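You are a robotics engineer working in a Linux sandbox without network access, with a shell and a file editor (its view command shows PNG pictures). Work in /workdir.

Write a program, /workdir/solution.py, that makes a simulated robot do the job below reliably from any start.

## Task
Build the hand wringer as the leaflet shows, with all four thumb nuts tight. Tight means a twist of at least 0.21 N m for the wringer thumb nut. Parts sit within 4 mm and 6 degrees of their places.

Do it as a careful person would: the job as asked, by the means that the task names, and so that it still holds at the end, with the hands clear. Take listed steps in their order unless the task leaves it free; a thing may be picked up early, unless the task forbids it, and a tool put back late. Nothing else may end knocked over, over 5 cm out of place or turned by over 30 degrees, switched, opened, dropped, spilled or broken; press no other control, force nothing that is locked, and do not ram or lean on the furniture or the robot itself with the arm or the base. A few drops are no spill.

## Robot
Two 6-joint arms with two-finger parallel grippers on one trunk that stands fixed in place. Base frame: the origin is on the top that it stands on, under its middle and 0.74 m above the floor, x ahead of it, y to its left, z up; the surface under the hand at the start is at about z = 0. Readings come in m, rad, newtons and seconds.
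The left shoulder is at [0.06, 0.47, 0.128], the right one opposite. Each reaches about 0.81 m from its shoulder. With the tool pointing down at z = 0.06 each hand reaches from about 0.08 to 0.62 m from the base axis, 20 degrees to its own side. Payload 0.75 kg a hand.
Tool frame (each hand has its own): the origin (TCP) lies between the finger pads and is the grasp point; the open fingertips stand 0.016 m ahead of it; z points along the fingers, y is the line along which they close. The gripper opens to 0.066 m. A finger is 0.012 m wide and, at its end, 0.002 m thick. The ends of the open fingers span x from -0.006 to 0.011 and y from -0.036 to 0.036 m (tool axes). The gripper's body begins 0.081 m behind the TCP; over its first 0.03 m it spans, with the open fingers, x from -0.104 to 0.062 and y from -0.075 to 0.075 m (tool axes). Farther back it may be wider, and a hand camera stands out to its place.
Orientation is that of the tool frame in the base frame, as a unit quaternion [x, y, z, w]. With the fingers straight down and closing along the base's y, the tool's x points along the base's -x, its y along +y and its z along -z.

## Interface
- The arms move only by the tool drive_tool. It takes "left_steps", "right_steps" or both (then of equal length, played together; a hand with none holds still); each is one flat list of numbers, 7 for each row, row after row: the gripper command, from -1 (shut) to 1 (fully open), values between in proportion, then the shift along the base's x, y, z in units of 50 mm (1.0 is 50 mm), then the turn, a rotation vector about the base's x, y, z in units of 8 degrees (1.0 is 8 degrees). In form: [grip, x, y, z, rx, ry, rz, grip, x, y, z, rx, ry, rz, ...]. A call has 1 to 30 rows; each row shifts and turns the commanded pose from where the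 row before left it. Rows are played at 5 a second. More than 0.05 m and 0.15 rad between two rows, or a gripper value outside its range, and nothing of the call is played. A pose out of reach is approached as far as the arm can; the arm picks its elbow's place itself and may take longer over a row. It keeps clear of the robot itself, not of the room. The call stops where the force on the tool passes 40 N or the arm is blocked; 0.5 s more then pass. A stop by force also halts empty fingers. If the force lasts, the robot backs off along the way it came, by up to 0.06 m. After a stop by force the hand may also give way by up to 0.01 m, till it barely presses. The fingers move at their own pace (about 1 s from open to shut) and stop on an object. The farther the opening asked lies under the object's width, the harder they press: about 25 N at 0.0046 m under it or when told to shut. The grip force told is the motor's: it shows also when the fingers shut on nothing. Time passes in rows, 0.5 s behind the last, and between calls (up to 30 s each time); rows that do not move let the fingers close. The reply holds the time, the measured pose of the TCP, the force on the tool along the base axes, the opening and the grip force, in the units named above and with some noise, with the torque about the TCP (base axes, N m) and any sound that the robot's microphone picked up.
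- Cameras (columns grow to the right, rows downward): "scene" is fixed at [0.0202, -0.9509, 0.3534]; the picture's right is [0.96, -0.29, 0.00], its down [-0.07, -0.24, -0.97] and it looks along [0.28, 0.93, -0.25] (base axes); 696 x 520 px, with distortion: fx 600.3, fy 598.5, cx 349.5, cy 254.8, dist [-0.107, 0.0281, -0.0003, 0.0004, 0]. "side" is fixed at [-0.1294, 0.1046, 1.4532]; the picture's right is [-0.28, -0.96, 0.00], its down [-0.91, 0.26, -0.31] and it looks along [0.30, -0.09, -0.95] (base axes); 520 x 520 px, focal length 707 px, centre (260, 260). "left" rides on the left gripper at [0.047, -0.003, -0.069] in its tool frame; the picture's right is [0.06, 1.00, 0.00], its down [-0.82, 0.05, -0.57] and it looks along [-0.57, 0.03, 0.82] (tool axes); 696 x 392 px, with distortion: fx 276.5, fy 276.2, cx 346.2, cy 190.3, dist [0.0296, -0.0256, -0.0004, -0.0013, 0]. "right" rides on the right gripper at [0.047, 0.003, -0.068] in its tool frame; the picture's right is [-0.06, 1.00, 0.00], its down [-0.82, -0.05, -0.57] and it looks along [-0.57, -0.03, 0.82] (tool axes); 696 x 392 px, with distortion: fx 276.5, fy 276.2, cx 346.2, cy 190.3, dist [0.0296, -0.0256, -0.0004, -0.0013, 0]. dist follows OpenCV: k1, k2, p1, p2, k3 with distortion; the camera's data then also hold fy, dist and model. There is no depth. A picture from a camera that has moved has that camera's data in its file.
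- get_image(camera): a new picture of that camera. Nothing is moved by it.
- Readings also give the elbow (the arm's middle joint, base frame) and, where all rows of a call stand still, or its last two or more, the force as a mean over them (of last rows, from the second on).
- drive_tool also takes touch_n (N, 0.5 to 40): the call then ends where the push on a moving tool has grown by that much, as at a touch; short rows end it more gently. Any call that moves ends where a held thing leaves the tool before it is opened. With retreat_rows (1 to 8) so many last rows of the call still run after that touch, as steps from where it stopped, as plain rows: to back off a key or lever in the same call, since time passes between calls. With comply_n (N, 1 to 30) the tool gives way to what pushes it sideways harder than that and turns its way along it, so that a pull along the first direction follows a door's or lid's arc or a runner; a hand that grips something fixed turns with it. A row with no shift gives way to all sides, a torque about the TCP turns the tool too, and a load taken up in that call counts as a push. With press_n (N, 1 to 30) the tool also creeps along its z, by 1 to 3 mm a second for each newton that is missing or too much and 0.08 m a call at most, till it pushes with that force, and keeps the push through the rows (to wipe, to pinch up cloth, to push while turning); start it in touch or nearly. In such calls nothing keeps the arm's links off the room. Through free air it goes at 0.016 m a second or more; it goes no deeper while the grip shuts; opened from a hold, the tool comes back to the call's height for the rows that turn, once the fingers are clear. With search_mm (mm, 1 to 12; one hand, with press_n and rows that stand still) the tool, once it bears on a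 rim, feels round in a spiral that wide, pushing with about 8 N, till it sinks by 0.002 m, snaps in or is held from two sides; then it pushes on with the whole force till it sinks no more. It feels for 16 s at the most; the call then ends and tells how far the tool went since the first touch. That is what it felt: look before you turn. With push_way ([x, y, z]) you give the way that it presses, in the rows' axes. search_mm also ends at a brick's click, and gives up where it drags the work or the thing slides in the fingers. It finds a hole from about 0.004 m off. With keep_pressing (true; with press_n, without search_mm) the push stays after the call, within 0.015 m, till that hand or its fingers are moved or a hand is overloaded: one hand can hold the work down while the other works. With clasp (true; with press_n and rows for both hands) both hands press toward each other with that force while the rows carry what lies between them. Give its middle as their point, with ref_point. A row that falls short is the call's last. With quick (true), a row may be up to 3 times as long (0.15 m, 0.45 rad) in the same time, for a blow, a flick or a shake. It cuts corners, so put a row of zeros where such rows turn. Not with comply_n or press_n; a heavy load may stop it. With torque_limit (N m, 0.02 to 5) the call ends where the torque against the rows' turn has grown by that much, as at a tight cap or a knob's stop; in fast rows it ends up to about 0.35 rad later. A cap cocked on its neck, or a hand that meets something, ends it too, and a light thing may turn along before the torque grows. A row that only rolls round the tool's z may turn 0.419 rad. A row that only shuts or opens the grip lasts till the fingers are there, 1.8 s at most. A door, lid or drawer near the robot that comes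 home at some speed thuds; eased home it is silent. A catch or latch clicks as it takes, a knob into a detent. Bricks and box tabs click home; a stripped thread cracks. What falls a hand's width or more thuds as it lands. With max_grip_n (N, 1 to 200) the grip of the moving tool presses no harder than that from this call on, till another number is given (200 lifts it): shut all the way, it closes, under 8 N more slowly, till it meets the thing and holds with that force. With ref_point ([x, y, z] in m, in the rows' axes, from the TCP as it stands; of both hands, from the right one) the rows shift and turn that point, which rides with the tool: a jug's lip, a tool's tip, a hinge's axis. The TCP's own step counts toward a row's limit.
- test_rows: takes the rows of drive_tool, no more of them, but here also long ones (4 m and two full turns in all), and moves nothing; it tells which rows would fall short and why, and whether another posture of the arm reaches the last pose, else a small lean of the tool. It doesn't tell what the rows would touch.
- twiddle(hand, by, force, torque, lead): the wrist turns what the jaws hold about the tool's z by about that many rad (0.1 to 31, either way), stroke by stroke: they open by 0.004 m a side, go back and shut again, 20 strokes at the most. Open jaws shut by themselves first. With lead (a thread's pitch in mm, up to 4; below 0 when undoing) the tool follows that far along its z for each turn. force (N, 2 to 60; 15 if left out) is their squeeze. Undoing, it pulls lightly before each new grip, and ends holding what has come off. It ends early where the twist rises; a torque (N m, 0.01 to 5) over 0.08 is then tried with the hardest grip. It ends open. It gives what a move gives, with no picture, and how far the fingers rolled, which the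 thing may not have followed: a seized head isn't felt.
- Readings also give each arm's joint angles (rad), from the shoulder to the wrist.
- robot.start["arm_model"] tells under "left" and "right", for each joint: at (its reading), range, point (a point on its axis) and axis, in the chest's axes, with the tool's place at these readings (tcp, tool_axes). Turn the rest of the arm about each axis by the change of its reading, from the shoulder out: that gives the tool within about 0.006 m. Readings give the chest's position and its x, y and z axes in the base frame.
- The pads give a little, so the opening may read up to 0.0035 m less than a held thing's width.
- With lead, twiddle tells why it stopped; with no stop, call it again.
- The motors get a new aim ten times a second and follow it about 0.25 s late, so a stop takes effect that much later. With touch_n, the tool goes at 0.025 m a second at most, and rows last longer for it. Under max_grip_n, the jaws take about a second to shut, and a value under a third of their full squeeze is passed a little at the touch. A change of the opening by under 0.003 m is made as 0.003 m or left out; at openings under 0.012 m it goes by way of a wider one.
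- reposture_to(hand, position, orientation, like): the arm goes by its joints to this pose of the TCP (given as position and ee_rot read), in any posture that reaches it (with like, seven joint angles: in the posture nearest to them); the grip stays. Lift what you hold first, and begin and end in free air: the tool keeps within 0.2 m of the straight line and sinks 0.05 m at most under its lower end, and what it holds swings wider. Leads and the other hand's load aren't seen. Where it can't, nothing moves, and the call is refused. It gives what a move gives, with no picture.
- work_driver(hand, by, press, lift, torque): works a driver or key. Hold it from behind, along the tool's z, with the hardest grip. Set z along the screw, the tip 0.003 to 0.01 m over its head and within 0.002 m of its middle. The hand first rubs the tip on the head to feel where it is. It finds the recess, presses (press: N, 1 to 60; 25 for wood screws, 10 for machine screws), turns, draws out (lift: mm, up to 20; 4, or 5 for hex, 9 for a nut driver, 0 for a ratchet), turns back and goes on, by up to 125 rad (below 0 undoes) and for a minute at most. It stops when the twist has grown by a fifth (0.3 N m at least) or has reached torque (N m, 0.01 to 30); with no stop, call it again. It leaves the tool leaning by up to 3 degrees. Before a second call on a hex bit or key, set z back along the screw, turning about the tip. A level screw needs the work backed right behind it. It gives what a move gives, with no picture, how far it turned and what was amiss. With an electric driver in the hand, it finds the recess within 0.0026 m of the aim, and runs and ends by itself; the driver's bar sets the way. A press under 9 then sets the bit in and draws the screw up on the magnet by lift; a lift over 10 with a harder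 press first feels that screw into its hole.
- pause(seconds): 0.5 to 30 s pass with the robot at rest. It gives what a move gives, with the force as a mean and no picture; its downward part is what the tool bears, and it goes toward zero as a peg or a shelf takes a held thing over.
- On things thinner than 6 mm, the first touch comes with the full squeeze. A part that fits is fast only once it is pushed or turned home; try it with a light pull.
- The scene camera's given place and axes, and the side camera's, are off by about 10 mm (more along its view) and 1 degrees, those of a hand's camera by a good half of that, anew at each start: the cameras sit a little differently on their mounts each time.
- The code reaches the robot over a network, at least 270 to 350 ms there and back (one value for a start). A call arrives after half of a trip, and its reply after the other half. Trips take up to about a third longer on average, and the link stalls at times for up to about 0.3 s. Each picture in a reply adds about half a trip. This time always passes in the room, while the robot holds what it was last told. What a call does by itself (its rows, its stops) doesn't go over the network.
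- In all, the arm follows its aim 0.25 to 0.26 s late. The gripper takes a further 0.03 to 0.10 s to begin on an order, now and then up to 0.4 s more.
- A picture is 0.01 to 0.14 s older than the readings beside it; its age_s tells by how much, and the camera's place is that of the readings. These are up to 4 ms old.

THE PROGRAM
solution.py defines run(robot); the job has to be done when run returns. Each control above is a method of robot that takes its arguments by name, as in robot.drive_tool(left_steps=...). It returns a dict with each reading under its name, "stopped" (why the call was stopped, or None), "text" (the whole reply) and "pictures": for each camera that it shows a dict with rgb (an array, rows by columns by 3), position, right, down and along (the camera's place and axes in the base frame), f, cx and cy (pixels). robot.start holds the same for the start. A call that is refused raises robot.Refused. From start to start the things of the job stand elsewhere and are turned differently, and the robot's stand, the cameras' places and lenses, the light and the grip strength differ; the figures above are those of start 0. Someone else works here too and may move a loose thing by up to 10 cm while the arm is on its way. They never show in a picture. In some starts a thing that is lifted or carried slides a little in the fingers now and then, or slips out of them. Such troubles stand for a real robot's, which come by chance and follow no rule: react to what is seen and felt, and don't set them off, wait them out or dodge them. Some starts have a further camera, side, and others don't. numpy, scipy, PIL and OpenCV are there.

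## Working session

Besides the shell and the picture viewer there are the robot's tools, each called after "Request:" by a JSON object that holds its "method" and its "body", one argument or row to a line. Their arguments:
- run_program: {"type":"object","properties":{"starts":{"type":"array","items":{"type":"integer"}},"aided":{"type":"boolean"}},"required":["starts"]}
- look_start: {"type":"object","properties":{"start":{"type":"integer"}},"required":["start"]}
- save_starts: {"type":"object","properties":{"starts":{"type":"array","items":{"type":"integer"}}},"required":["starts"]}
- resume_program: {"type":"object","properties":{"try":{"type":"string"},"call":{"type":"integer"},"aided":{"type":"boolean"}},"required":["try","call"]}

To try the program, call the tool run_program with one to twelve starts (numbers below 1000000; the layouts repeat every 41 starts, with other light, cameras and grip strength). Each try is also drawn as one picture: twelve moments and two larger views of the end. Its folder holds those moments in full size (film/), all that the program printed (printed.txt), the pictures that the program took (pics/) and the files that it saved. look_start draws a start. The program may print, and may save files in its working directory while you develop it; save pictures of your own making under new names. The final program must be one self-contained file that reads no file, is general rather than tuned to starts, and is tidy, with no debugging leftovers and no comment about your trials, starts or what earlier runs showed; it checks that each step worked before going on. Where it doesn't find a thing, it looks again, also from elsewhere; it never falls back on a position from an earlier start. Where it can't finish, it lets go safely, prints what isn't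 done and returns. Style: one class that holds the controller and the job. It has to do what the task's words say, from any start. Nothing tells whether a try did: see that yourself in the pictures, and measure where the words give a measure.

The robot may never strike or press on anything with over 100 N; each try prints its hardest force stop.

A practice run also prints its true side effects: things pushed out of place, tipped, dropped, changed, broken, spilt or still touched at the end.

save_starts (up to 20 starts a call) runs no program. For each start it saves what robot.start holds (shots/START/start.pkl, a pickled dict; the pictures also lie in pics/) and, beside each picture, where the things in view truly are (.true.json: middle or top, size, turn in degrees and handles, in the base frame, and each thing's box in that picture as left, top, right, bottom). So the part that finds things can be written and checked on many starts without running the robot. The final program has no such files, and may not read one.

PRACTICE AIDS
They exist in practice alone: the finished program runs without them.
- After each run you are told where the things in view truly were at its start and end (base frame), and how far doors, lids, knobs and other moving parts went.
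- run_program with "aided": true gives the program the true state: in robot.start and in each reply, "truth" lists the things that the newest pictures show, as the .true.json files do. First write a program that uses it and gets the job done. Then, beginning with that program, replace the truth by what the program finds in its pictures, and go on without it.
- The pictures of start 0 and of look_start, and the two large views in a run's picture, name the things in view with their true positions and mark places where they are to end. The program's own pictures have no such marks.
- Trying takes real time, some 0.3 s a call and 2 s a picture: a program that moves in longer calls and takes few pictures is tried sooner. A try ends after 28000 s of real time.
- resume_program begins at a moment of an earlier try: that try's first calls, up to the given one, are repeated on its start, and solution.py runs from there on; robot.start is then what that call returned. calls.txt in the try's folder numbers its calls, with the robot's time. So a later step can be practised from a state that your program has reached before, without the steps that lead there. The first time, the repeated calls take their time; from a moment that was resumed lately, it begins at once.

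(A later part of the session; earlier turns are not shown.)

```bash
cd /workdir; sed -n 420,570p src/y_job.py; cat src/h_parts.py
```

```text
    def bring(self, arm, poses, pace=NEAR_PACE, trust=0.5):
        self.glide(arm, self.tool_for(arm, poses), pace, trust)

    def line_up(self, arm, place, way):
        """Brings the held part just over its place; gives the station's pose as this hand finds it."""
        station = self.take_aim(arm, shifted(place, way[0]))
        target = station @ inverse(self.station) @ place
        self.travel_to(arm, self.tool_for(arm, shifted(target, way[0])))
        if arm.held.part.kind.is_large:
            self.post_watcher(arm, place, way)
            self.watch(arm, station)
            self.bring(arm, shifted(target, way))
            self.watch(arm, station, is_steady=False)
        self.settle(arm, self.tool_for(arm, shifted(target, way[-1])), 12 * MM * Z)
        return station

    def seat(self, arm, place, way):
        """Lowers the held part into its place, and starts afresh where it catches or does not sit right."""
        held, part = arm.held, arm.held.part
        for _ in range(4):
            station = self.line_up(arm, place, way)
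            target = station @ inverse(self.station) @ place
            if self.lower(arm, station, target, way[-1][2]):
                tool, width = self.tool(arm), arm.width
                self.let_go(arm, way)
                part.pose, part.is_fitted = place, True
                if self.is_in_place(arm, part):
                    return
                part.is_fitted = False
                self.travel_to(arm, shifted(tool, way[0]))
                self.glide(arm, shifted(tool, np.r_[way, [0 * Z]]), 5 * MM, trust=0)
                self.set_opening(arm, 0, max_grip_n=part.kind.squeeze)
                arm.held = held
                if abs(arm.width - width) > 3 * MM:
                    raise Setback(f'the {part.kind.name} is not where it was let go')
            self.bring(arm, shifted(target, way[::-1]), 7 * MM)
        raise Setback(f'the {part.kind.name} does not go into its place')

    def is_in_place(self, arm, part):
        """Looks whether a part that has been let go sits where it belongs."""
        view = self.look_closely(part, arm) if part.kind.is_large else self.snap(arm)
        view = self.registered(view, self.station, self.fitted())
        covers = [Record(shape=STATION, pose=self.station)] + [each for each in self.fitted() if each is not part]
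        fit = fit_pose(view, part.shape, part.pose, firmness((2, 2, 1.5), 1), covers, 5)
        return fit.share < 0.15 or fit.support > LEAST_SUPPORT + 0.1 and gap_between(fit.pose, part.pose)[0] < 3.8 * MM

    def misses(self, arm, pose):
        """How far the corners of the held part lie from where a pose would have them."""
        held, now = arm.held, self.tool(arm) @ arm.held.pose
        return carry(now, held.shape.corners) - carry(aligned(held.part.kind, pose, now), held.shape.corners)

    def feel_about(self, arm, pose):
        """Rubs the held part round in a small spiral, so that its bores find the rods."""
        angles = np.arange(1, 25) * np.pi / 4
        spiral = np.c_[np.cos(angles), np.sin(angles), 0 * angles] * np.linspace(1, 3.5, 24)[:, None] * MM
        self.follow(arm, readings_for(arm, shifted(self.tool_for(arm, pose), np.r_[spiral, [0 * Z]]))[0], trust=0)

    def tip_in(self, arm, target):
        """Gets a part between the pedestals: one end first, which is slid home against its side, then the other."""
        def ways(side):
            steps = [(3.5, 7, 3), (3.5, 0, 3), (-3.5, -0.5, 3), (-3, -5, 0), (0, -7, 0)]
            return self.tool_for(arm, np.array([nudged(target, np.r_[0, side * y * MM, ledge + z * MM, np.radians(side * slant), 0, 0])
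                                                for y, z, slant in steps]))

        room, bodies, ledge = self.room(), hand_bodies(arm.width), arm.held.part.kind.ledge
        self.glide(arm, max(ways(1), ways(-1), key=lambda tools: min(clearance(room, bodies, each) for each in tools)), 2 * MM, trust=0)

    def lower(self, arm, station, target, height):
        """Lowers the held part in short stages; tells whether it went all the way."""
        ledge = arm.held.part.kind.ledge
        level = ledge - 7 * MM if ledge else height - 9 * MM
        if ledge:
            self.tip_in(arm, target)
        else:
            self.bring(arm, shifted(target, level * Z), TOUCH_PACE, trust=0)
            if self.misses(arm, shifted(target, level * Z))[:, 2].mean() > 3 * MM:
                self.feel_about(arm, shifted(target, level * Z))
        allowed = max(3.5 * MM, ledge / 5)
        for index, level in enumerate(np.linspace(level, -1.5 * MM, int(level / 0.018) + 2)):
            if index:
                self.bring(arm, shifted(target, level * Z), 5 * MM, trust=0)
            is_checked = level < 0 or (index == 0 and level > 5 * MM)
            if is_checked:
                self.watch(arm, station)
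            if self.misses(arm, shifted(target, max(level, 0) * Z))[:, 2].max() > (allowed if level < 0 else allowed + 2 * MM):
                return False
        return True

    def transfer(self, parts, goals):
        """Moves one of some parts toward a goal; tells whether it is then in its place."""
        plan = self.choose(parts, goals)
        if plan.cost == np.inf:
            raise Setback(f'no hand can get at a {parts[0].kind.name}')
        self.pick(plan)
        return self.deliver(plan.arm, goals)

    def move_aside(self, part):
        self.transfer([part], Replay(islice(self.goals_for(part.kind, part.kind.places[-1]), 1, None)))

    def clear_the_wheel(self):
        """Moves away those parts that no hand could get at once the drive roller's wheel hangs over them."""
        wheel = Record(shape=DRIVE_ROLLER.shape, pose=self.station @ DRIVE_ROLLER.places[0])
        for part in list(self.parts):
            if not part.is_fitted and np.linalg.norm(part.pose[:3, 3] - carry(wheel.pose, -0.13 * Y)) < 0.13:
                if min(picking_cost(arm, self.room(wheel), part) for arm in self.arms) > 1.8:
                    self.attempt(self.move_aside, part)

    def install(self, kind, place):
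        """Gets a part of this kind into a place, by way of the mat where one move will not do."""
        def step():
            self.survey([kind])
            if not self.loose(kind):
                raise Setback(f'there is no {kind.name} to be seen')
            return self.transfer(self.loose(kind), Replay(self.goals_for(kind, place)))

        if not any(self.attempt(step) for _ in range(12)):
            raise Setback(f'the {kind.name} could not be fitted')

    def attempt(self, action, *arguments):
        """Does something; after a setback the hands are freed and it gives None."""
        try:
            self.recover()
            return action(*arguments)
        except Setback as setback:
            self.note(setback)

    def note(self, setback):
        print(setback)

    def is_holding(self, arm):
        self.set_opening(arm, 0)
        return arm.width > 1 * MM

    def recover(self):
        """Frees the hands after a setback: what one still holds is put back, and is looked for afresh."""
        for arm in self.arms:
            if arm.held:
                if self.is_holding(arm):
                    pose = shifted(arm.held.taken_at, 2 * MM * Z)
                    if gap_between(self.tool(arm), pose)[0] > LIFT:
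                        self.travel_to(arm, shifted(pose, LIFT * Z))
                    self.glide(arm, pose, 5 * MM, trust=0)
                self.forget(self.let_go(arm))
# ---------------------------------------------------------------- the wringer and its parts (mm)
# The station's frame lies on the mat under the middle of the wringer's base: x to the rear, y along the rollers.

ROD_X, ROD_Y, ROD_TOP = 28.0, 98.4, 166.4
ROD_PLACES = [(x, y) for y in (ROD_Y, -ROD_Y) for x in (ROD_X, -ROD_X)]
PLATE_TOP, PEDESTAL_TOP = 14.6, 55.8
CRADLE_SEAT = 36 * MM
PAD = np.array([3, 0, 9]) * MM
FULL_OPENING = 66 * MM


def bearing_block(y, bottom, top, lower_notch, upper_notch):
    return [(-40, -5.8, y - 10, y + 10, bottom, top), (5.8, 40, y - 10, y + 10, bottom, top),
            (-5.8, 5.8, y - 10, y + 10, bottom + lower_notch, top - upper_notch)]


def bores(places, levels, radius=4.6):
    return [((x, y, level), 2, radius) for x, y in places for level in levels]


STATION = make_shape(
    [(-60, 60, -121.3, 121.3, 0, PLATE_TOP), (-63.8, -60, -50.2, 50.2, 5.5, PLATE_TOP),
     (-47.3, -44.9, -59.8, 59.8, PLATE_TOP, 17.2), (44.9, 47.3, -59.8, 59.8, PLATE_TOP, 17.2),
     *bearing_block(ROD_Y, PLATE_TOP, PEDESTAL_TOP, 0, 5.6), *bearing_block(-ROD_Y, PLATE_TOP, PEDESTAL_TOP, 0, 5.6)],
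    [((x, y, (PEDESTAL_TOP + 165) / 2), 2, 3.9, 165 - PEDESTAL_TOP) for x, y in ROD_PLACES],
    bores(ROD_PLACES, [145.3], 3.9) + bores(ROD_PLACES, [ROD_TOP], 2.95), spacing=5)
MAT = make_shape([(-235, 100, -430, 430, -9, 0)], spacing=10)
FIXTURES = make_shape([(x - 17, x + 17, y - 7, y + 7, 0, 44) for x in (-180, -100) for y in (194, 386)],
                      [((-100, -200 - 55 * k, 4), 2, 4, 8) for k in range(4)], spacing=4)
LEAFLET = make_shape([(0, 5, -215, 215, 0, 310)], spacing=30)
LEAFLET_POSE = frame((0.105, 0, -MAT_TOP), turn(Y * np.radians(29.5)))
ROBOT_FEET = make_shape([], [((0, 0, 250), 2, 60, 500), ((60, 470, 70), 2, 90, 140), ((60, -470, 70), 2, 90, 140)], spacing=30)
WALLS = make_shape([(0, 700, 660, 665, 0, 500), (0, 700, -665, -660, 0, 500), (700, 705, -660, 660, 0, 500)], spacing=50)
UNSEEN_CLUTTER = make_shape([(150, 700, -600, 600, 185, 195), (580, 590, -600, 600, 195, 330)], spacing=50)

FINGER = [(-3, 11.5, 0, 4, 10, 16), (-6, 12.5, 0, 7.5, 3, 10), (-9, 14, 0, 12, -7, 3), (-14, 17, 1, 18, -20, -7),
          (-21, 22, 3, 23, -36, -20), (-27, 27, 4, 27, -79, -36)]
PALM = make_shape([(-23, 23, -76, 76, -102, -79), (23, 64, -14, 14, -102, -80), (40, 64, -14, 14, -80, -66),
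                   (-104, -60, -22, 22, -135, -104), (-112, -23, -22, 22, -150, -114), (-35, 35, -35, 35, -220, -102)], spacing=50)
FOREARM = make_shape([], [((0, 0, -140), 2, 40, 340)], spacing=50)


@cache
def fingers_at(width_mm):
    return make_shape([(x0, x1, *sorted((side * (y0 + width_mm / 2), side * (y1 + width_mm / 2))), z0, z1)
                       for x0, x1, y0, y1, z0, z1 in FINGER for side in (-1, 1)], spacing=50)


def spins(axis, count, flip=None):
    """Turns about an axis in equal steps; with flip, each also after a half turn about that second axis."""
    turns = [turn(axis * 2 * np.pi * k / count) for k in range(count)]
    return frame(axes=np.array(turns + ([] if flip is None else [each @ turn(flip * np.pi) for each in turns])))


def grasps_about(closing, approach, width, points, pitches, shallower=(0,), cost=0.0):
    """Grasps across a width: pads on one of the points (or short of it), the approach pitched about the closing line."""
    found = []
    for point, pitch, short, side in product(np.array(points, float), pitches, shallower, (1, -1)):
        z = turn(closing * np.radians(pitch)) @ approach
        axes = np.c_[np.cross(side * closing, z), side * closing, z]
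        found.append(Record(pose=frame((point - short * z) * MM - axes @ PAD, axes), width=width * MM,
                            cost=cost + 0.1 * short + np.linalg.norm(point - points[0]) / 40))
    return found


def distinct(rotations, symmetries):
    """Those rotations of a part that differ by more than one of its symmetries."""
    kept = []
    for each in rotations:
        if not kept or np.einsum('aij,bij->ab', np.array(kept), each @ symmetries[:, :3, :3]).max() < 2.97:
            kept.append(each)
    return np.array(kept)


def make_kind(name, shape, colour, symmetries, grasps, places, way_in, squeeze=200, rests=(Z,), leans=(), mass=0.03,
              mark=None, usual=None, ledge=0):
    """A kind of part. Its rests and leans are directions in it that may point up; its way in leads to its places."""
    def turned(ups, step):
        return distinct([yawed(yaw) @ (swing(up, Z) if up @ Z > -0.9 else turn(X * np.pi))
                         for up in ups for yaw in range(0, 360, step)], symmetries)

    return Record(name=name, shape=shape, colour=colour, symmetries=symmetries, grasps=grasps, squeeze=squeeze, mass=mass,
                  places=frame(np.array(places) * MM), way_in=np.array(way_in) * MM, rests=turned(rests, 30),
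                  attitudes=turned(rests + leans, 15 if radius_of(shape) > 0.03 else 30), mark=mark, usual=usual,
                  rest_ups=np.concatenate([symmetries[:, :3, :3] @ up for up in rests]),
                  is_large=radius_of(shape) > 0.06, ledge=ledge * MM,
                  spin=unit(rotvec_of(symmetries[1])) if len(symmetries) > 4 else None)


def over_rods(bottom):
    return [(0, 0, ROD_TOP - bottom + 16), (0, 0, ROD_TOP - bottom + 4)]


NEAR_UPRIGHT = (0, 7.5, -7.5, 15, -15, 22.5, -22.5, 30, -30, 37.5, -37.5, 45, -45)
ALL_ROUND = NEAR_UPRIGHT + tuple(range(60, 301, 15))
ROLLER = [((0, 0, 0), 1, 19.9, 138.6), ((0, 0, 0), 1, 9, 174)]
WHEEL = ((0, -132, 0), 1, 28.5, 12)
BLOCK_BORES = [(-ROD_X, 0), (ROD_X, 0)]

PAN = make_kind(
    'drip pan',
    make_shape([(-41.6, 41.6, -85.1, 85.1, -8.5, -7), (-41.6, -40.2, -85.1, 85.1, -7, 6.9), (40.2, 41.6, -85.1, 85.1, -7, 6.9),
                (-40.2, 40.2, -85.1, -83.7, -7, 6.9), (-40.2, 40.2, 83.7, 85.1, -7, 6.9)],
               [((x, 0, 6.9), 1, 1.6, 168) for x in (-40.9, 40.9)] + [((0, y, 6.9), 0, 1.6, 81) for y in (-84.4, 84.4)], spacing=4),
    'white', spins(Z, 2), grasps_about(X, -Z, 3, [(41, y, 4.5) for y in (0, 8, -8, 16, -16, 24, -24)], np.arange(-24, 25, 4)),
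    [(0, 0, PLATE_TOP + 8.5)], [(-105, 0, 58), (0, 0, 58), (0, 0, 51)], ledge=PEDESTAL_TOP - PLATE_TOP)
DRIVE_ROLLER = make_kind(
    'drive roller', make_shape([], ROLLER + [((0, -10, 0), 1, 5, 244), WHEEL], spacing=4),
    'cream and red', spins(Y, 24), grasps_about(X, -Z, 40, [(0, -26, -2)], NEAR_UPRIGHT),
    [(0, 0, 55.2)], [(0, 0, 132), (0, 0, 17)], ledge=7.5, mark=(make_shape([], [WHEEL]), 'red'), usual=(-0.1, 0.29, 0.04))
TALL_BLOCK = make_kind(
    'tall bearing block', make_shape(bearing_block(0, -20.3, 20.3, 5.5, 5.5), [], bores(BLOCK_BORES, (-20.3, 20.3))),
    'tan', spins(Z, 2, X),
    grasps_about(Y, -Z, 20, [(0, 0, 0), (14, 0, 0), (-14, 0, 0)], NEAR_UPRIGHT + (60, -60, 75, -75, 90), (4, 8, 12))
    + grasps_about(Z, -Y, 41, [(15, 0, 0), (-15, 0, 0)], NEAR_UPRIGHT + (60, -60, 75, -75, 90), (0, 4), 0.5),
    [(0, y, 76.3) for y in (ROD_Y, -ROD_Y)], over_rods(PEDESTAL_TOP), rests=(Z, X, Y))
PRESSURE_ROLLER = make_kind(
    'pressure roller', make_shape([], ROLLER + [((0, 0, 0), 1, 5, 224)], spacing=4),
    'cream', spins(Y, 24, Z), grasps_about(X, -Z, 40, [(0, 0, -2)], NEAR_UPRIGHT),
    [(0, 0, 96.3)], [(0, 0, 91), (0, 0, 17)], ledge=7.5, usual=(-0.18, 0.29, 0.04))
SHORT_BLOCK = make_kind(
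    'short bearing block', make_shape(bearing_block(0, -9.8, 9.8, 5.4, 0), [], bores(BLOCK_BORES, (-9.8, 9.8))),
    'brown', spins(Z, 2),
    grasps_about(Y, -Z, 20, [(0, 0, 0), (14, 0, 0), (-14, 0, 0)], ALL_ROUND, (1, 4, 7))
    + grasps_about(Z, -Y, 20, [(15, 0, 0), (-15, 0, 0)], range(0, 360, 15), (1, 4), 0.5),
    [(0, y, 106.8) for y in (ROD_Y, -ROD_Y)], over_rods(96.8), rests=(Z, X, Y, -Z))
BUFFER = make_kind(
    'rubber buffer', make_shape([], [((0, 0, 0), 2, 8.9, 17.6), ((0, 0, 0), 2, 4.6, 19.6)], spacing=2),
    'red', spins(Z, 24, X), grasps_about(Y, -Z, 18, [(0, 0, 0)], NEAR_UPRIGHT + (60, -60, 75, -75, 90), (1, 3, 5)),
    [(x, y, 126.8) for x, y in ROD_PLACES], over_rods(116.8), squeeze=12.0, rests=(Z, X), leans=(unit(X + 1.5 * Z),))
YOKE = make_kind(
    'yoke', make_shape([(-40, 40, 85.6, 111, -9.7, -0.3), (-40, 40, -111, -85.6, -9.7, -0.3), (-14.8, 14.8, -85.6, 85.6, -9.2, 9.2)], [],
                       bores(ROD_PLACES, (-9.7, -0.3)), spacing=4),
    'green', spins(Z, 2), grasps_about(X, -Z, 30, [(0, 0, 0), (0, 12, 0), (0, -12, 0)], NEAR_UPRIGHT, (1, 4)),
    [(0, 0, 146.8)], over_rods(136.8))
NUT = make_kind(
    'thumb nut', make_shape([], [((0, 0, 2), 2, 13.5, 11), ((0, 0, -5.5), 2, 8, 4)],
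                            bores([(0, 0)], (-7.5, 7.5), 4.25), spacing=2),
    'brass', spins(Z, 24), grasps_about(Y, -Z, 27.5, [(0, 0, 2)], ALL_ROUND, (0, 2, 4)),
    [(x, y, 154.3) for x, y in ROD_PLACES], over_rods(146.8), rests=(Z, X, -Z),
    leans=(unit(X + 2 * Z), unit(X + 0.8 * Z)))
LEAFLET_ORDER = (PAN, DRIVE_ROLLER, TALL_BLOCK, PRESSURE_ROLLER, SHORT_BLOCK, BUFFER, YOKE, NUT)
```

```bash
cd /workdir; cat src/a_geom.py src/d_arm.py src/i_room.py src/j_plan.py
```

```text
"""Builds the hand wringer with two arms, guided by the cameras on the hands."""
from functools import cache
from itertools import islice, product
from types import SimpleNamespace as Record

import cv2
import numpy as np
from scipy.optimize import least_squares
from scipy.spatial.transform import Rotation

MM = 0.001
X, Y, Z = np.eye(3)
MAT_TOP = 9 * MM
MOVING_JOINTS = [0, 1, 3, 4, 5, 6]


# ---------------------------------------------------------------- rigid motions

def turn(rotvec):
    return cv2.Rodrigues(np.asarray(rotvec, float))[0]


def rotvec_of(matrix):
    return Rotation.from_matrix(matrix[..., :3, :3]).as_rotvec()


def frame(origin=(0, 0, 0), axes=np.eye(3)):
    """One pose, or many where origins or axes come as arrays."""
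    pose = np.zeros(np.broadcast_shapes(np.shape(origin)[:-1], np.shape(axes)[:-2]) + (4, 4))
    pose[..., :3, :3], pose[..., :3, 3], pose[..., 3, 3] = axes, origin, 1
    return pose


def inverse(pose):
    return frame(-pose[:3, :3].T @ pose[:3, 3], pose[:3, :3].T)


def carry(pose, points):
    return np.asarray(points) @ pose[:3, :3].T + pose[:3, 3]


def nudged(pose, step):
    """The pose shifted by step[:3] and turned about its own origin by step[3:], both in the outer axes."""
    return frame(pose[:3, 3] + step[:3], turn(step[3:]) @ pose[:3, :3])


def shifted(poses, offset):
    return frame(poses[..., :3, 3] + offset, poses[..., :3, :3])


def backed_off(tools, distance):
    return shifted(tools, -distance * tools[..., :3, 2])


def step_between(start, end):
    return np.concatenate([end[..., :3, 3] - start[..., :3, 3],
                           rotvec_of(end[..., :3, :3] @ np.swapaxes(start[..., :3, :3], -1, -2))], -1)


def gap_between(start, end):
    """The distance (m) and the angle (degrees) between two poses."""
    step = step_between(start, end)
    return np.linalg.norm(step[:3]), np.degrees(np.linalg.norm(step[3:]))


def unit(vector):
    return vector / (np.linalg.norm(vector, axis=-1, keepdims=True) + 1e-12)


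def yawed(degrees):
    return turn(Z * np.radians(degrees))


def heading(vector):
    return np.degrees(np.arctan2(vector[1], vector[0]))


def angle_between(a, b):
    return np.degrees(np.arccos(np.clip(unit(a) @ unit(b), -1, 1)))


def swing(a, b):
    """The smallest rotation that takes direction a to direction b."""
    return turn(unit(np.cross(a, b)) * np.radians(angle_between(a, b)))


# ---------------------------------------------------------------- arm kinematics

ELBOW_ROOM = 0.115


def make_arm(start, hand):
    """An arm's measures, from the model that the robot gives: waist, shoulder, elbow and a three-joint wrist."""
    model = start['arm_model'][hand]
    mirror = model['axis'][0][2]
    signs = np.array([mirror, 1, 1, mirror, 1, mirror])
    points, at = np.array(model['point']), signs * np.array(model['at'])[MOVING_JOINTS]
    upper = points[3] - points[1]
    outward = np.cos(at[0]) * upper[0] + np.sin(at[0]) * upper[1]
    return Record(hand=hand, side=1 if hand == 'left' else -1, signs=signs,
                  limits=np.array(model['range'])[MOVING_JOINTS],
                  shoulder=points[1] + start['chest position'], bend=np.arctan2(outward, upper[2]) - at[1],
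                  upper=np.linalg.norm(upper), fore=np.linalg.norm(points[5] - points[3]),
                  last=np.linalg.norm(np.array(model['tcp']) - points[5]))


def spun(axis, angles):
    """Rotations about the y (1) or z (2) axis, for any array of angles."""
    matrix = np.zeros(np.shape(angles) + (3, 3))
    matrix[..., axis, axis] = 1
    matrix[..., axis - 2, axis - 2] = matrix[..., axis - 1, axis - 1] = np.cos(angles)
    matrix[..., axis - 1, axis - 2], matrix[..., axis - 2, axis - 1] = np.sin(angles), -np.sin(angles)
    return matrix


def linkage(arm, joints):
    """Elbow, wrist, joint axes and tool pose for one or many sets of joint angles."""
    q = np.moveaxis(np.asarray(joints, float), -1, 0)
    waist = spun(2, q[0])
    fore = waist @ spun(1, q[1] + q[2])
    rolled = fore @ spun(2, q[3])
    axes = rolled @ spun(1, q[4]) @ spun(2, q[5])
    elbow = arm.shoulder + arm.upper * (waist @ spun(1, q[1] + arm.bend))[..., 2]
    wrist = elbow + arm.fore * fore[..., 2]
    hinges = np.stack([waist[..., 2], waist[..., 1], waist[..., 1], fore[..., 2], rolled[..., 1], axes[..., 2]], -2)
    return Record(elbow=elbow, wrist=wrist, hinges=hinges, tool=frame(wrist + arm.last * axes[..., 2], axes))


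def joints_for(arm, poses):
    """Joint angles for one or many tool poses, elbow up, and by how much (rad) they stay within the arm's range."""
    reach = poses[..., :3, 3] - arm.last * poses[..., :3, 2] - arm.shoulder
    span = np.linalg.norm(reach, axis=-1)
    cosine = (span ** 2 - arm.upper ** 2 - arm.fore ** 2) / (2 * arm.upper * arm.fore)
    fold = np.arccos(np.clip(cosine, -1, 1))
    waist = np.arctan2(reach[..., 1], reach[..., 0])
    lean = np.arccos(reach[..., 2] / span) - np.arctan2(arm.fore * np.sin(fold), arm.upper + arm.fore * np.cos(fold))
    rest = np.swapaxes(spun(2, waist) @ spun(1, lean + fold), -1, -2) @ poses[..., :3, :3]
    joints = np.stack([waist, lean - arm.bend, fold + arm.bend, np.arctan2(rest[..., 1, 2], rest[..., 0, 2]),
                       np.arccos(np.clip(rest[..., 2, 2], -1, 1)), np.arctan2(rest[..., 2, 1], -rest[..., 2, 0])], -1)
    spare = np.minimum(joints - arm.limits[:, 0], arm.limits[:, 1] - joints).min(-1)
    elbow_out = arm.side * arm.upper * np.sin(lean) * np.sin(waist)
    return joints, np.min([spare, fold - 0.2 - np.maximum(cosine - 1, 0), joints[..., 4] - 0.25, 2.2 - abs(joints[..., 3]),
                           6 * (ELBOW_ROOM - elbow_out), 2 * (lean + 0.8)], axis=0)


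def gravity_torques(arm, joints, load=0.0):
    """Roughly what gravity asks of each joint (N m), with a load (kg) at the fingers."""
    links = linkage(arm, joints)
    tip = links.tool[..., :3, 3]
    pivots = np.stack([links.elbow * 0 + arm.shoulder] * 2 + [links.elbow] + [links.wrist] * 3, -2)
    masses = (((arm.shoulder + links.elbow) / 2, 0.8, 2), ((links.elbow + links.wrist) / 2, 0.6, 3),
              (0.55 * links.wrist + 0.45 * tip, 0.8, 6), (tip, load, 6))
    return sum(mass * (np.arange(6) < borne) * (np.cross(centre[..., None, :] - pivots, -9.81 * Z) * links.hinges).sum(-1)
               for centre, mass, borne in masses)


# ---------------------------------------------------------------- keeping clear of things

AMPLE = 15 * MM


def probes_of(shape):
    if not hasattr(shape, 'probes'):
        shape.probes = surface_points(shape, min(max(1.3 * shape.spacing, 4 * MM), 16 * MM)).astype(np.float32)
    return shape.probes


def make_room(things, station):
    """What a hand must not touch: points on all the things, and the table with its mat."""
    points = [carry(each.pose, probes_of(each.shape)) for each in things]
    return Record(points=np.concatenate(points).astype(np.float32), from_base=inverse(station))


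def hand_bodies(width, held=None):
    """The solids that ride on a tool, with their poses on it."""
    fingers = fingers_at(int(round(width / MM)))
    return [Record(shape=fingers, pose=frame()), Record(shape=PALM, pose=frame())] + ([held] if held else [])


def placed_on(tool, bodies):
    return [Record(shape=body.shape, pose=tool @ body.pose) for body in bodies]


def arm_bodies(arm, joints):
    """The forearm, the hand and what it holds, where they are at these joint angles."""
    links = linkage(arm, true_joints(arm, joints, arm.errors))
    forearm = Record(shape=FOREARM, pose=frame(links.wrist, swing(Z, links.wrist - links.elbow)))
    return [forearm] + placed_on(links.tool, hand_bodies(arm.width, arm.held))


def height_over_ground(room, points):
    return np.minimum(points[..., 2], distance_to(MAT, carry(room.from_base, points)))


def clearance(room, bodies, tool):
    """The smallest gap, up to an ample one, between the room and the bodies at this pose of the tool."""
    least = AMPLE
    for body in bodies:
        pose, shape = tool @ body.pose, body.shape
        points = carry(inverse(pose).astype(np.float32), room.points)
        for axis in (2, 0, 1):
            points = points[abs(2 * points[:, axis] - shape.low[axis] - shape.high[axis])
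                            < shape.high[axis] - shape.low[axis] + 2 * least]
        if len(points):
            least = min(least, distance_to(shape, points).min())
        least = min(least, height_over_ground(room, carry(pose, shape.corners)).min())
    return least


def line_between(start, end, spacing):
    """Poses along a straight way, the start left out; a turn counts as its arc at 0.15 m."""
    step = step_between(start, end)
    count = max(1, int(np.ceil(max(np.linalg.norm(step[:3]), 0.15 * np.linalg.norm(step[3:])) / spacing)))
    return np.array([nudged(start, step * (k + 1) / count) for k in range(count)])


def joint_line(arm, start, end, spacing):
    """Joint angles along a straight way in joint space, the start left out, with about this spacing of the tool."""
    tools = linkage(arm, np.linspace(start, end, 9)).tool
    steps = step_between(tools[:-1], tools[1:])
    longest = max(np.linalg.norm(steps[:, :3], axis=1).max(), 0.25 * np.linalg.norm(steps[:, 3:], axis=1).max())
    return np.linspace(start, end, max(1, int(np.ceil(8 * longest / spacing))) + 1)[1:]


def find_route(room, arm, bodies, start, goal, margin):
    """Corners in joint space of a free way to the goal, lifting the hand as little as needed; None if there is none."""
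    ends = true_tool(arm, np.array([start, goal]))
    gaps = np.array([clearance(room, bodies, each) for each in ends])

    @cache
    def is_free(a, b):
        for tool in true_tool(arm, joint_line(arm, np.array(a), np.array(b), 14 * MM)):
            away = np.linalg.norm(ends[:, :3, 3] - tool[:3, 3], axis=1)
            if clearance(room, bodies, tool) < min(margin, *(gaps + 0.2 * np.maximum(away - 0.03, 0))) - 1.5 * MM:
                return False
        return True

    def lifted(joints, by):
        return np.clip(joints + by * np.array([0, -1, 0, 0, 1, 0]), arm.limits[:, 0] + 0.1, arm.limits[:, 1] - 0.1)

    def ways_out(joints, tool):
        straight = readings_for(arm, np.array([shifted(tool, 0.04 * Z), backed_off(tool, 0.05), shifted(tool, 0.09 * Z)]))[0]
        straight = [each for each in straight if abs(each - joints).max() < 0.8]
        return [joints, lifted(joints, 0.12), *straight, *(lifted(joints, by) for by in (0.25, 0.42, 0.6))]

    pairs = product(enumerate(ways_out(start, ends[0])), enumerate(ways_out(goal, ends[1])))
    detours = [(a[1], b[1]) for a, b in sorted(pairs, key=lambda pair: pair[0][0] + pair[1][0])]
    scatter = np.random.default_rng(0).normal(0, (0.15, 0.1, 0.15, 0.1, 0.1, 0.1), (40, 2, 6))
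    detours += [(lifted(start + a, 0.3), lifted(goal + b, 0.3)) for a, b in scatter]
    for first, second in detours:
        corners = [tuple(each) for each in (start, first, second, goal)]
        between = [each for each in corners[1:3] if each not in corners[::3]]
        if all(joints_for(arm, linkage(arm, each).tool)[1] > -0.05 for each in between):
            if all(corners[k] == corners[k + 1] or is_free(corners[k], corners[k + 1]) for k in (0, 2, 1)):
                return [np.array(b) for a, b in zip(corners, corners[1:]) if a != b]
    return None


# ---------------------------------------------------------------- choosing grasps and places to look from

PICK_BACK, PLACE_BACK, LIFT = 50 * MM, 30 * MM, 35 * MM
PICK_GAP, PLACE_GAP = 6 * MM, 3.5 * MM
RELAY_SPOTS = [(x, y, 0) for x in (-0.19, -0.15, -0.11) for y in np.arange(-0.3, 0.16, 0.03)]


def posture_costs(arm, room, tools, width, way, back, lean):
    """How awkward tool poses are, along with the way to them and back from them; infinite where out of reach."""
    costs = np.full(len(tools), np.inf)
    index = np.flatnonzero(tools[:, 2, 2] < -np.cos(np.radians(lean)))
    tips = np.array([(x * MM, side * (width / 2 + 4 * MM), 16 * MM) for x in (-3, 11.5) for side in (-1, 1)])
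    index = index[height_over_ground(room, tips @ tools[index, :3, :3].swapaxes(1, 2) + tools[index, None, :3, 3]).min(1) > MM]
    joints, spare = readings_for(arm, tools[index])
    index, joints, spare = index[spare > 0], joints[spare > 0], spare[spare > 0]
    tools = tools[index]
    for each in [backed_off(tools, back)] + [shifted(tools, offset) for offset in way]:
        other, other_spare = readings_for(arm, each)
        spare = np.where(abs(other - joints).max(-1, initial=0) < 1.5, np.minimum(spare, other_spare), -1)
    looking_down = -tools[:, 2, :3] @ arm.mount[:3, 2]
    costs[index] = np.where(spare > 0, 2.5 * (1 + tools[:, 2, 2]) + 1.0 * (1 - looking_down)
                            + 12 * np.maximum(0.35 - spare, 0) ** 2 + 0.02 * joints[:, 5] ** 2, np.inf)
    return costs


def crowding(room, tool, width, way, back):
    """How tight it gets for the hand at a pose, on its way there and on its way back; infinite where it would touch."""
    corners = [tool] + [shifted(tool, offset) for offset in way[::-1]]
    path = [tool[None], line_between(tool, backed_off(tool, back), 16 * MM)]
    path, cost = np.concatenate(path + [line_between(a, b, 28 * MM) for a, b in zip(corners, corners[1:])]), 0
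    for body, weight, enough in zip(hand_bodies(width), (1.2, 3.0), (5 * MM, 11 * MM)):
        least = enough
        for each in path:
            least = min(least, clearance(room, [body], each))
            if least < 1.2 * MM:
                return np.inf
        cost += weight * (1 - least / enough) ** 2
    return cost


def cheapest(estimates, cost_of, tries):
    """The least cost and its index, where no cost is under its estimate; options with good estimates are tried first."""
    best = (np.inf, 0)
    for index in np.argsort(estimates)[:tries]:
        if estimates[index] + 0.1 >= best[0]:
            break
        best = min(best, (cost_of(index), index))
    return best


def make_goal(poses, way, costs=0.0, lean=61, is_source=False, is_final=False):
    """Poses that a part may be taken from or put in, with the way to them and how far the tool may lean there."""
    return Record(poses=poses, way=way, costs=costs, lean=lean, is_final=is_final, approaches={},
                  back=PICK_BACK if is_source else PLACE_BACK, gap=PICK_GAP if is_source else PLACE_GAP)


def make_approach(arm, room, goal, grasps):
    """The ways to bring the hand to a goal: estimates by grasp and pose, and the best free one for a grasp."""
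    tools = goal.poses @ np.array([each.pose for each in grasps])[:, None]
    narrowest = min(each.width for each in grasps) + 2 * goal.gap
    costs = posture_costs(arm, room, tools.reshape(-1, 4, 4), narrowest, goal.way, goal.back, goal.lean)
    costs = costs.reshape(tools.shape[:2]) + goal.costs

    @cache
    def best_with(g):
        width = grasps[g].width + 2 * goal.gap
        return cheapest(costs[g], lambda k: costs[g, k] + crowding(room, tools[g, k], width, goal.way, goal.back), 16)

    return Record(costs=costs, best_with=best_with)


def approach_to(arm, room, goal, kind):
    if arm.hand not in goal.approaches:
        goal.approaches[arm.hand] = make_approach(arm, room, goal, kind.grasps)
    return goal.approaches[arm.hand]


def plan_transfer(arm, room, part, goal):
    """The best grasp for one hand to take a part to a goal; its cost is infinite if there is none."""
    kind = part.kind
    source = make_goal(part.pose @ kind.symmetries, [LIFT * Z], is_source=True)
    pick, place = approach_to(arm, room, source, kind), approach_to(arm, room, goal, kind)
    own = np.array([each.cost for each in kind.grasps])

    def cost_of(g):
        picking = pick.best_with(g)[0]
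        return picking if picking == np.inf else own[g] + picking + place.best_with(g)[0]

    cost, g = cheapest(own + pick.costs.min(1) + place.costs.min(1), cost_of, 120)
    grasp = kind.symmetries[pick.best_with(g)[1]] @ kind.grasps[g].pose if cost < np.inf else None
    return Record(cost=cost, arm=arm, part=part, grasp=grasp, width=kind.grasps[g].width)


def picking_cost(arm, room, part):
    source = make_goal(part.pose @ part.kind.symmetries, [LIFT * Z], is_source=True)
    pick = approach_to(arm, room, source, part.kind)
    return cheapest(pick.costs.min(1), lambda g: pick.best_with(g)[0], 120)[0]


def relay_goal(arms, room, kind, station, onward):
    """Poses on the mat from which one of the hands can take a part on to a goal, with what that will cost."""
    spots = carry(station, RELAY_SPOTS)
    low = room.points[room.points[:, 2] < 0.12, :2]
    free = np.array([np.linalg.norm(low - spot[:2], axis=1).min() for spot in spots]) - radius_of(kind.shape)
    appeal, chosen = np.minimum(free, 0.04) - 0.08 * abs(spots[:, 1]), []
    for _ in range(5):
        chosen.append(np.argmax(np.where(free > 8 * MM, appeal, -9)))
        appeal -= 0.03 * np.exp(-np.sum((spots - spots[chosen[-1]]) ** 2, axis=1) / 0.06 ** 2)
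    poses = np.array([grounded(station, kind.shape, frame(spots[k], axes)) for k in chosen for axes in kind.rests])
    variants = (poses[:, None] @ kind.symmetries).reshape(-1, 4, 4)
    costs = np.full(len(poses), np.inf)
    for arm in arms:
        place = approach_to(arm, room, onward, kind)
        placing = place.costs.min(1) + [each.cost for each in kind.grasps]
        useful = [g for g in np.argsort(placing)[:150] if placing[g] < np.inf]
        if onward.is_final:
            useful = list(islice((g for g in useful if place.best_with(g)[0] < np.inf), 40))
            placing[useful] = [place.best_with(g)[0] + kind.grasps[g].cost for g in useful]
        if useful:
            pick = make_approach(arm, room, make_goal(variants, [LIFT * Z], is_source=True), [kind.grasps[g] for g in useful])
            costs = np.minimum(costs, (pick.costs + placing[useful, None]).min(0).reshape(len(poses), -1).min(1))
    costs += np.repeat(np.where(free[chosen] > 8 * MM, 10 * np.maximum(0.04 - free[chosen], 0), np.inf), len(kind.rests))
    costs = np.repeat(costs, len(kind.symmetries))
    return make_goal(variants[costs < np.inf], [25 * MM * Z], costs[costs < np.inf])


LOOKING_AXES = np.array([turn(np.radians(tilt) * yawed(azimuth) @ X) @ yawed(roll) @ np.diag([-1.0, 1, -1])
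                         for tilt in (0, 15, 30, 45, 58) for azimuth in range(0, 360 if tilt else 1, 22)
                         for roll in range(0, 360, 30)])


def viewpoints(arm, points, distance, direction):
    """Joint angles from which the hand's camera sees the points past the fingers, the best along the direction first."""
    rays = LOOKING_AXES @ unit(30 * MM * Z - arm.mount[:3, 3])
    middle = (points.min(0) + points.max(0)) / 2
    tools = frame(middle - distance * rays - LOOKING_AXES @ arm.mount[:3, 3], LOOKING_AXES)
    joints, spare = readings_for(arm, tools)
    on_tool = (points - tools[:, None, :3, 3]) @ LOOKING_AXES
    hidden = 1 - is_usable(arm.window, project(arm.window, on_tool.reshape(-1, 3))).reshape(len(tools), -1).mean(1)
    costs = (12 * np.sum((rays - unit(direction)) ** 2, axis=1) + 5 * hidden + 12 * np.maximum(0.3 - spare, 0) ** 2
             + 0.3 * np.linalg.norm(joints - arm.joints, axis=1))
    return [joints[k] for k in np.argsort(costs) if spare[k] > 0]


def blur_of(view, shape, pose, covers, focus, belief):
    """How unsure (m) a fit in this view leaves the level position of a shape at a focus."""
    edges = visible_edges(view, shape, pose, covers)
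    slopes = edge_slopes(view, edges, pose, focus)
    return np.sqrt(np.trace(np.linalg.inv(slopes.T * edges.weights * 0.1 @ slopes + belief)[:2, :2]))


def sighting_poses(arm, tool, station, things, focus):
    """Poses near that of a laden tool, first those from which the camera sees most of the station near a focus."""
    view, scored = Record(**{**vars(arm.window), 'pose': arm.mount}), []
    mask_fingers(view, frame(), arm.width)
    for x, y, z in product((-0.015, 0, 0.015, 0.03), (-0.05, -0.025, 0, 0.025, 0.05), (0, 0.02)):
        offset = x * unit(tool[:3, 0] * (1, 1, 0)) + y * unit(tool[:3, 1] * (1, 1, 0)) + z * Z
        view.pose = shifted(tool, offset) @ arm.mount
        covers = [*placed_on(shifted(tool, offset), [arm.held]), *things]
        scored.append((blur_of(view, STATION, station, covers, focus, firmness(2, 0.6)) + 0.004 * np.linalg.norm(offset),
                       tuple(offset)))
    return [shifted(tool, np.array(offset)) for _, offset in sorted(scored)]


def watching_joints(arm, room, station, part, hover, covers):
    """Joint angles from which a hand's camera sees a part against the station, first those that tell the most."""
    view, focus, scored = Record(**vars(arm.window)), part.pose[:3, 3], []
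    points = np.r_[carry(part.pose, part.shape.corners), carry(hover, part.shape.corners)]
    for azimuth, fall in product((0, 15, 30), (0.45, 0.75)):
        free = (joints for joints in viewpoints(arm, points, 0.25, yawed(-arm.side * azimuth) @ X - fall * Z)[:12]
                if clearance(room, hand_bodies(FULL_OPENING + 0.03), true_tool(arm, joints)) >= AMPLE)
        for joints in islice(free, 2):
            view.pose = true_tool(arm, joints) @ arm.mount
            blur = np.hypot(blur_of(view, STATION, station, [part, *covers], focus, firmness(2, 0.6)),
                            blur_of(view, part.shape, part.pose, [Record(shape=STATION, pose=station), *covers], focus, firmness(3, 2)))
            scored.append((blur + 2 * MM * unit(view.pose[:3, 3] - focus)[1] ** 2, tuple(joints)))
    return [np.array(joints) for _, joints in sorted(scored)]


def patch_around(centre, half):
    return np.array([np.add(centre, (x, y, 0)) for x, y in product(np.linspace(-half, half, 5), repeat=2)])
```

```bash
cd /workdir; cat src/k_find.py; cat lg.py; cat ed.py
```

```text
# ---------------------------------------------------------------- finding things in pictures

SURE, DOUBTFUL = 0.64, 0.5


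def ramp(values, low, high):
    return np.clip((values - low) / (high - low), 0, 1)


def tints_of(rgb):
    """Redness, yellowness and lightness, as logarithms."""
    red, green, blue = np.moveaxis(np.log(rgb + 6), -1, 0)
    return np.stack([red - green, green - blue, green], -1)


def mat_tints(views, station):
    grid = carry(station, [(x, y, 0) for x in np.arange(-0.22, 0.09, 0.01) for y in np.arange(-0.4, 0.4, 0.01)])
    seen = [(view, project(view, grid)) for view in views]
    return np.median(np.concatenate([tints_of(sample(view.rgb, pixels[is_usable(view, pixels)]))
                                     for view, pixels in seen]), axis=0)


def likeness_of(view, colour):
    """How much each pixel looks like one of the parts' colours, judged against the mat as this camera shows it."""
    if not hasattr(view, 'colours'):
        red, yellow, light = np.moveaxis(tints_of(view.rgb) - view.arm.mat.astype(np.float32), -1, 0)
        scarlet, brass = ramp(red - 0.3 * yellow, 0.3, 0.5), ramp(yellow - red, 0.16, 0.34)
        shade = cv2.blur(np.dstack([light * view.usable, view.usable]), (int(view.focal[0] * 0.4),) * 2)
        bright = ramp(light - shade[..., 0] / (shade[..., 1] + 1e-3), 0.03, 0.25)
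        brown = ramp(red - 0.6 * yellow, 0.05, 0.11) * (1 - scarlet)
        view.colours = {'red': scarlet, 'brown': brown, 'green': ramp(-red, 0.15, 0.3),
                        'brass': np.maximum(brass, ramp(view.rgb[..., 1], 238, 250)) * ramp(red, -0.3, -0.15),
                        'tan': ramp(red, 0.04, 0.11) * (1 - scarlet) * (1 - brass) * (1 - 0.8 * brown),
                        'cream': bright * ramp(-red, -0.09, -0.04) * ramp(red, -0.2, -0.13),
                        'white': ramp(-yellow, 0.02, 0.08) * ramp(light, -0.9, -0.3)}
        view.colours['cream and red'] = np.maximum(view.colours['cream'], scarlet)
    return view.colours[colour] * view.usable


def search_station(view, pose, reach):
    likeness = likeness_of(view, 'green')
    for slide, yaws in ((reach, (-10, -5, 0, 5, 10)), (0.02, (-2, 0, 2))):
        pose, score = max((match_shape(view, STATION, frame(pose[:3, 3], yawed(yaw) @ pose[:3, :3]), likeness, slide)
                           for yaw in yaws), key=lambda each: each[1])
    return pose, score


def fit_station(view, pose):
    """The best of several fits, since the base's many parallel edges can catch a single one."""
    belief, scatter = firmness(20, 4), np.random.default_rng(0).normal(0, [4 * MM] * 3 + [0.02] * 3, (6, 6))
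    best = max((fit_pose(view, STATION, pose, belief, reach=reach) for reach in (5, 16)), key=lambda fit: fit.support)
    for step in scatter:
        best = max(best, fit_pose(view, STATION, nudged(best.pose, step), belief, reach=8), key=lambda fit: fit.support)
    return best


def grounded(station, shape, pose):
    """The pose raised or lowered till the shape rests on the table, the mat or the rollers' cradles."""
    x, y, z = carry(inverse(station) @ pose, probes_of(shape)).T
    floor = np.where((x > MAT.low[0]) & (x < MAT.high[0]) & (abs(y) < MAT.high[1]), 0, -MAT_TOP)
    floor[(abs(abs(x + 0.14) - 0.04) < 0.015) & (abs(abs(y - 0.29) - 0.096) < 0.003)] = CRADLE_SEAT
    return shifted(pose, Z * (floor - z).max())


def covers_of(view, things, pose, radius):
    """Those things that may hide something of this size at this pose."""
    def spread(centre, size):
        return np.degrees(np.arcsin(min(1, size / np.linalg.norm(centre - eye))))

    eye, found = view.pose[:3, 3], []
    for each in things:
        centre, size = carry(each.pose, (each.shape.low + each.shape.high) / 2), radius_of(each.shape)
        if angle_between(centre - eye, pose[:3, 3] - eye) < spread(centre, size) + spread(pose[:3, 3], radius):
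            found.append(each)
    return found


def rated(view, kind, fit):
    """The fit with a rating of how well edges and colour bear it out."""
    def likeness_within(shape, colour):
        inner = (silhouette(view, shape, fit.pose) > 0) & view.usable
        outer = (cv2.dilate(inner.view(np.uint8), np.ones((7, 7))) > inner) & view.usable
        return [likeness_of(view, colour)[area].sum() / max(area.sum(), 20) for area in (inner, outer)]

    within, around = likeness_within(kind.shape, kind.colour)
    marked = min(within, likeness_within(*kind.mark)[0]) if kind.mark else within
    fit.rating = (fit.support + 0.15 * (within - around)) * min(1, 2.5 * marked) * min(1, 0.45 + fit.share)
    return fit


def fit_lying(view, kind, station, pose, covers, reach=6):
    """Fits a part that rests on the ground; it counts as level unless a slight slant fits clearly better."""
    for width in (reach, 3.5):
        fit = fit_pose(view, kind.shape, pose, firmness((15, 15, 1.5), (12, 12, 20)), covers, width,
                       grounded(station, kind.shape, pose))
        pose = fit.pose
    ups = kind.rest_ups @ pose[:3, :3].T
    up = ups[ups[:, 2].argmax()]
    if angle_between(up, Z) < 10:
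        pose = grounded(station, kind.shape, frame(pose[:3, 3], swing(up, Z) @ pose[:3, :3]))
        level = fit_pose(view, kind.shape, pose, firmness((15, 15, 1), (0.15, 0.15, 20)), covers, 5)
        fit = level if level.support > fit.support - 0.06 else fit
    return rated(view, kind, fit)


def search_part(view, kind, station, spot, reach, things):
    """The best fit of a kind of part within reach of a spot, however it lies."""
    def matches(picture, poses, slide):
        likeness = likeness_of(picture, kind.colour)
        found = [match_shape(picture, kind.shape, grounded(station, kind.shape, pose), likeness, slide) for pose in poses]
        return [pose for pose, _ in sorted(found, key=lambda each: -each[1])]

    radius, rough = radius_of(kind.shape), view
    while radius * rough.focal[0] > 45 * np.linalg.norm(spot - view.pose[:3, 3]):
        rough = halved(rough)
    coarse = matches(rough, frame(spot, kind.attitudes), reach)[:4]
    fine = [matches(view, [frame(pose[:3, 3], yawed(yaw) @ pose[:3, :3]) for yaw in (-5, 0, 5)], 0.008)[0] for pose in coarse]
    covers = covers_of(view, things, frame(spot), radius + reach)
    return max((fit_lying(view, kind, station, pose, covers) for pose in fine), key=lambda fit: fit.rating)


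def rating_in_all(views, kind, station, pose, things):
    """The mean rating of a pose over the views that show the most of it, from nearest by."""
    def shown(view):
        return visible_edges(view, kind.shape, pose).share ** 2 / np.linalg.norm(view.pose[:3, 3] - pose[:3, 3])

    views = sorted(views, key=shown)[-3:]
    fits = [fit_lying(view, kind, station, pose, covers_of(view, things, pose, radius_of(kind.shape)), 4) for view in views]
    return np.average([fit.rating for fit in fits], weights=[(shown(view) * fit.share) ** 2 + 1e-9 for view, fit in zip(views, fits)])


def hunting_ground(view, kind, station, things, near):
    """Where a view shows the table, free of known things, and how much each spot there hints at a kind of part."""
    small = halved(view)
    ground = point_at_height(small, np.dstack(np.indices(small.usable.shape)[::-1]), 0.02)
    x, y, _ = np.moveaxis(carry(inverse(station), ground), -1, 0)
    distance = np.linalg.norm(ground - view.pose[:3, 3], axis=-1)
    free = small.usable & (x > -0.36) & (x < 0.25) & (abs(y) < 0.58) & (distance < 0.42)
    for each in things:
        free &= cv2.dilate(silhouette(small, each.shape, each.pose), np.ones((5, 5))) == 0
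    field = cv2.pyrDown(edge_field(view)) * free[..., None]
    layers = np.dstack([field, np.linalg.norm(field, axis=-1), likeness_of(small, kind.colour) * free])
    size = int(min(radius_of(kind.shape), 0.07) * small.focal[0] / view.pose[2, 3]) | 1
    layers = cv2.blur(cv2.blur(layers, (size, size)), (size, size))
    varied = np.maximum(layers[..., 2] - 0.85 * np.linalg.norm(layers[..., :2], axis=-1), 0)
    favour = 1 - distance + (0 if near is None else 2 * np.exp(-np.sum((ground - near)[..., :2] ** 2, axis=-1) / 0.05 ** 2))
    return Record(view=view, ground=ground, hints=layers[..., 3] * np.sqrt(varied) * favour * free)


def hunt(views, kind, station, things, count, near=None):
    """Fits of up to so many parts of a kind that the views show besides the known things."""
    grounds, fits = [hunting_ground(view, kind, station, things, near) for view in views], []
    radius = radius_of(kind.shape)
    for attempt in range(2 * count + len(views) + 2):
        best = max(grounds, key=lambda each: each.hints.max())
        if best.hints.max() < 0.04 or sum(fit.rating > SURE for fit in fits) >= count:
            break
        spot = best.ground.reshape(-1, 3)[best.hints.argmax()]
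        if attempt < 2 and near is not None and np.linalg.norm(spot - near) < radius:
            fit = search_part(best.view, kind, station, near, 0.02, things)
        else:
            fit = search_part(best.view, kind, station, spot, 0.7 * radius + 0.005, things)
        best.hints *= np.linalg.norm(best.ground - spot, axis=-1) > 0.7 * min(radius, 0.06)
        if fit.rating > DOUBTFUL:
            fit.rating = rating_in_all(views, kind, station, fit.pose, things)
        if fit.rating > DOUBTFUL:
            rivals = [each for each in fits if overlap(kind.shape, fit.pose, each.pose)]
            if all(fit.rating > each.rating for each in rivals):
                fits = [each for each in fits if all(each is not rival for rival in rivals)] + [fit]
            for each in grounds if fit.rating > SURE else [best]:
                each.hints *= cv2.dilate(silhouette(halved(each.view), kind.shape, fit.pose), np.ones((5, 5))) == 0
    return sorted(fits, key=lambda fit: -fit.rating)[:count]


def overlap(shape, pose, other):
    return np.mean(distance_to(shape, carry(inverse(other) @ pose, probes_of(shape))) < 1 * MM) > 0.1


def aligned(kind, pose, reference):
    """Of the poses that look the same, the one nearest to a reference."""
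    variants = pose @ kind.symmetries
    pose = variants[np.einsum('nij,ij->n', variants[:, :3, :3], reference[:3, :3]).argmax()]
    if kind.spin is None:
        return pose
    return frame(pose[:3, 3], swing(reference[:3, :3] @ kind.spin, pose[:3, :3] @ kind.spin) @ reference[:3, :3])


def fit_held(view, kind, tool, held, covers, is_steady, can_slide):
    """Fits a part in the fingers. That it has slid or swung on the pads is believed only where it fits clearly better."""
    radius, pads = radius_of(kind.shape), carry(tool, PAD)
    swings = np.linspace(-0.45, 0.45, 2 * int(max(0.45 * radius / (2 * MM), 4)) + 1)
    slides = np.array([(x, 0, z) for x, z in product(np.arange(-5, 6) * 2 * MM if can_slide else [0], repeat=2)]) @ tool[:3, :3].T
    swung = np.array([frame(pads, turn(tool[:3, 1] * angle)) @ shifted(tool @ held, -pads) for angle in swings])
    starts = likeliest(view, kind.shape, shifted(swung[:, None], slides).reshape(-1, 4, 4), tool @ held, covers, 3)
    belief = firmness((2.5, 1, 2.5) if can_slide else (0.2, 0.7, 0.2), np.array([2, 6, 2]) * min(1, 0.04 / radius), tool[:3, :3])
    fits = [fit_pose(view, kind.shape, start, belief, covers, 8) for start in (tool @ held, *starts)]
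    best = max(fits, key=lambda fit: fit.support + 0.03 * (fit is fits[0]))
    if not is_steady:
        return best
    steady = fit_pose(view, kind.shape, tool @ held, 1e4 * belief, covers, 2)
    return steady if steady.support > best.support - 0.07 else best
# lg.py run [pattern]: terse log
import sys,re,glob
for r in sys.argv[1:]:
  for d in sorted(glob.glob('/workdir/runs/'+(r.replace('_','_start') if '_' in r else r+'_*')),key=lambda d:int(d.split('start')[1])):
    L=open(d+'/log.txt').read().split('\n'); out=[]
    for l in L:
        if l.startswith('STATE'): w=l.split(); out.append('|'+w[1]+'@'+w[5])
        elif 'SETBACK' in l: out.append('['+l[9:].replace('the ','')[:90]+']')
        elif 'lowered False' in l: out.append('x')
        elif 'FEEL' in l: out.append('f')
        elif 'relay to' in l: out.append('r')
        elif '!!' in l: out.append('{'+l[5:110]+'}')
        elif re.match(r'\w*\.?\w*(Error|Setback|Refused)',l): out.append('<<'+l[:120]+'>>')
        elif l.startswith('NOTE'): out.append('('+l[5:]+')')
    print(d.split('/')[-1],' '.join(out))
def sub(f,a,b,n=1):
    f=f if '/' in f or f.endswith('dev.py') else [g for g in __import__('glob').glob('/workdir/src/%s_*.py'%f)][0]
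    s=open(f).read(); assert a in s,(f,a[:80]); open(f,'w').write(s.replace(a,b,n))
def swap(f,start,end,new):
    """replaces from `start` up to (not including) `end`"""
    f=f if '/' in f or f.endswith('dev.py') else [g for g in __import__('glob').glob('/workdir/src/%s_*.py'%f)][0]
    s=open(f).read(); i=s.index(start); j=s.index(end,i+len(start)) if end else len(s); open(f,'w').write(s[:i]+new+s[j:])
```

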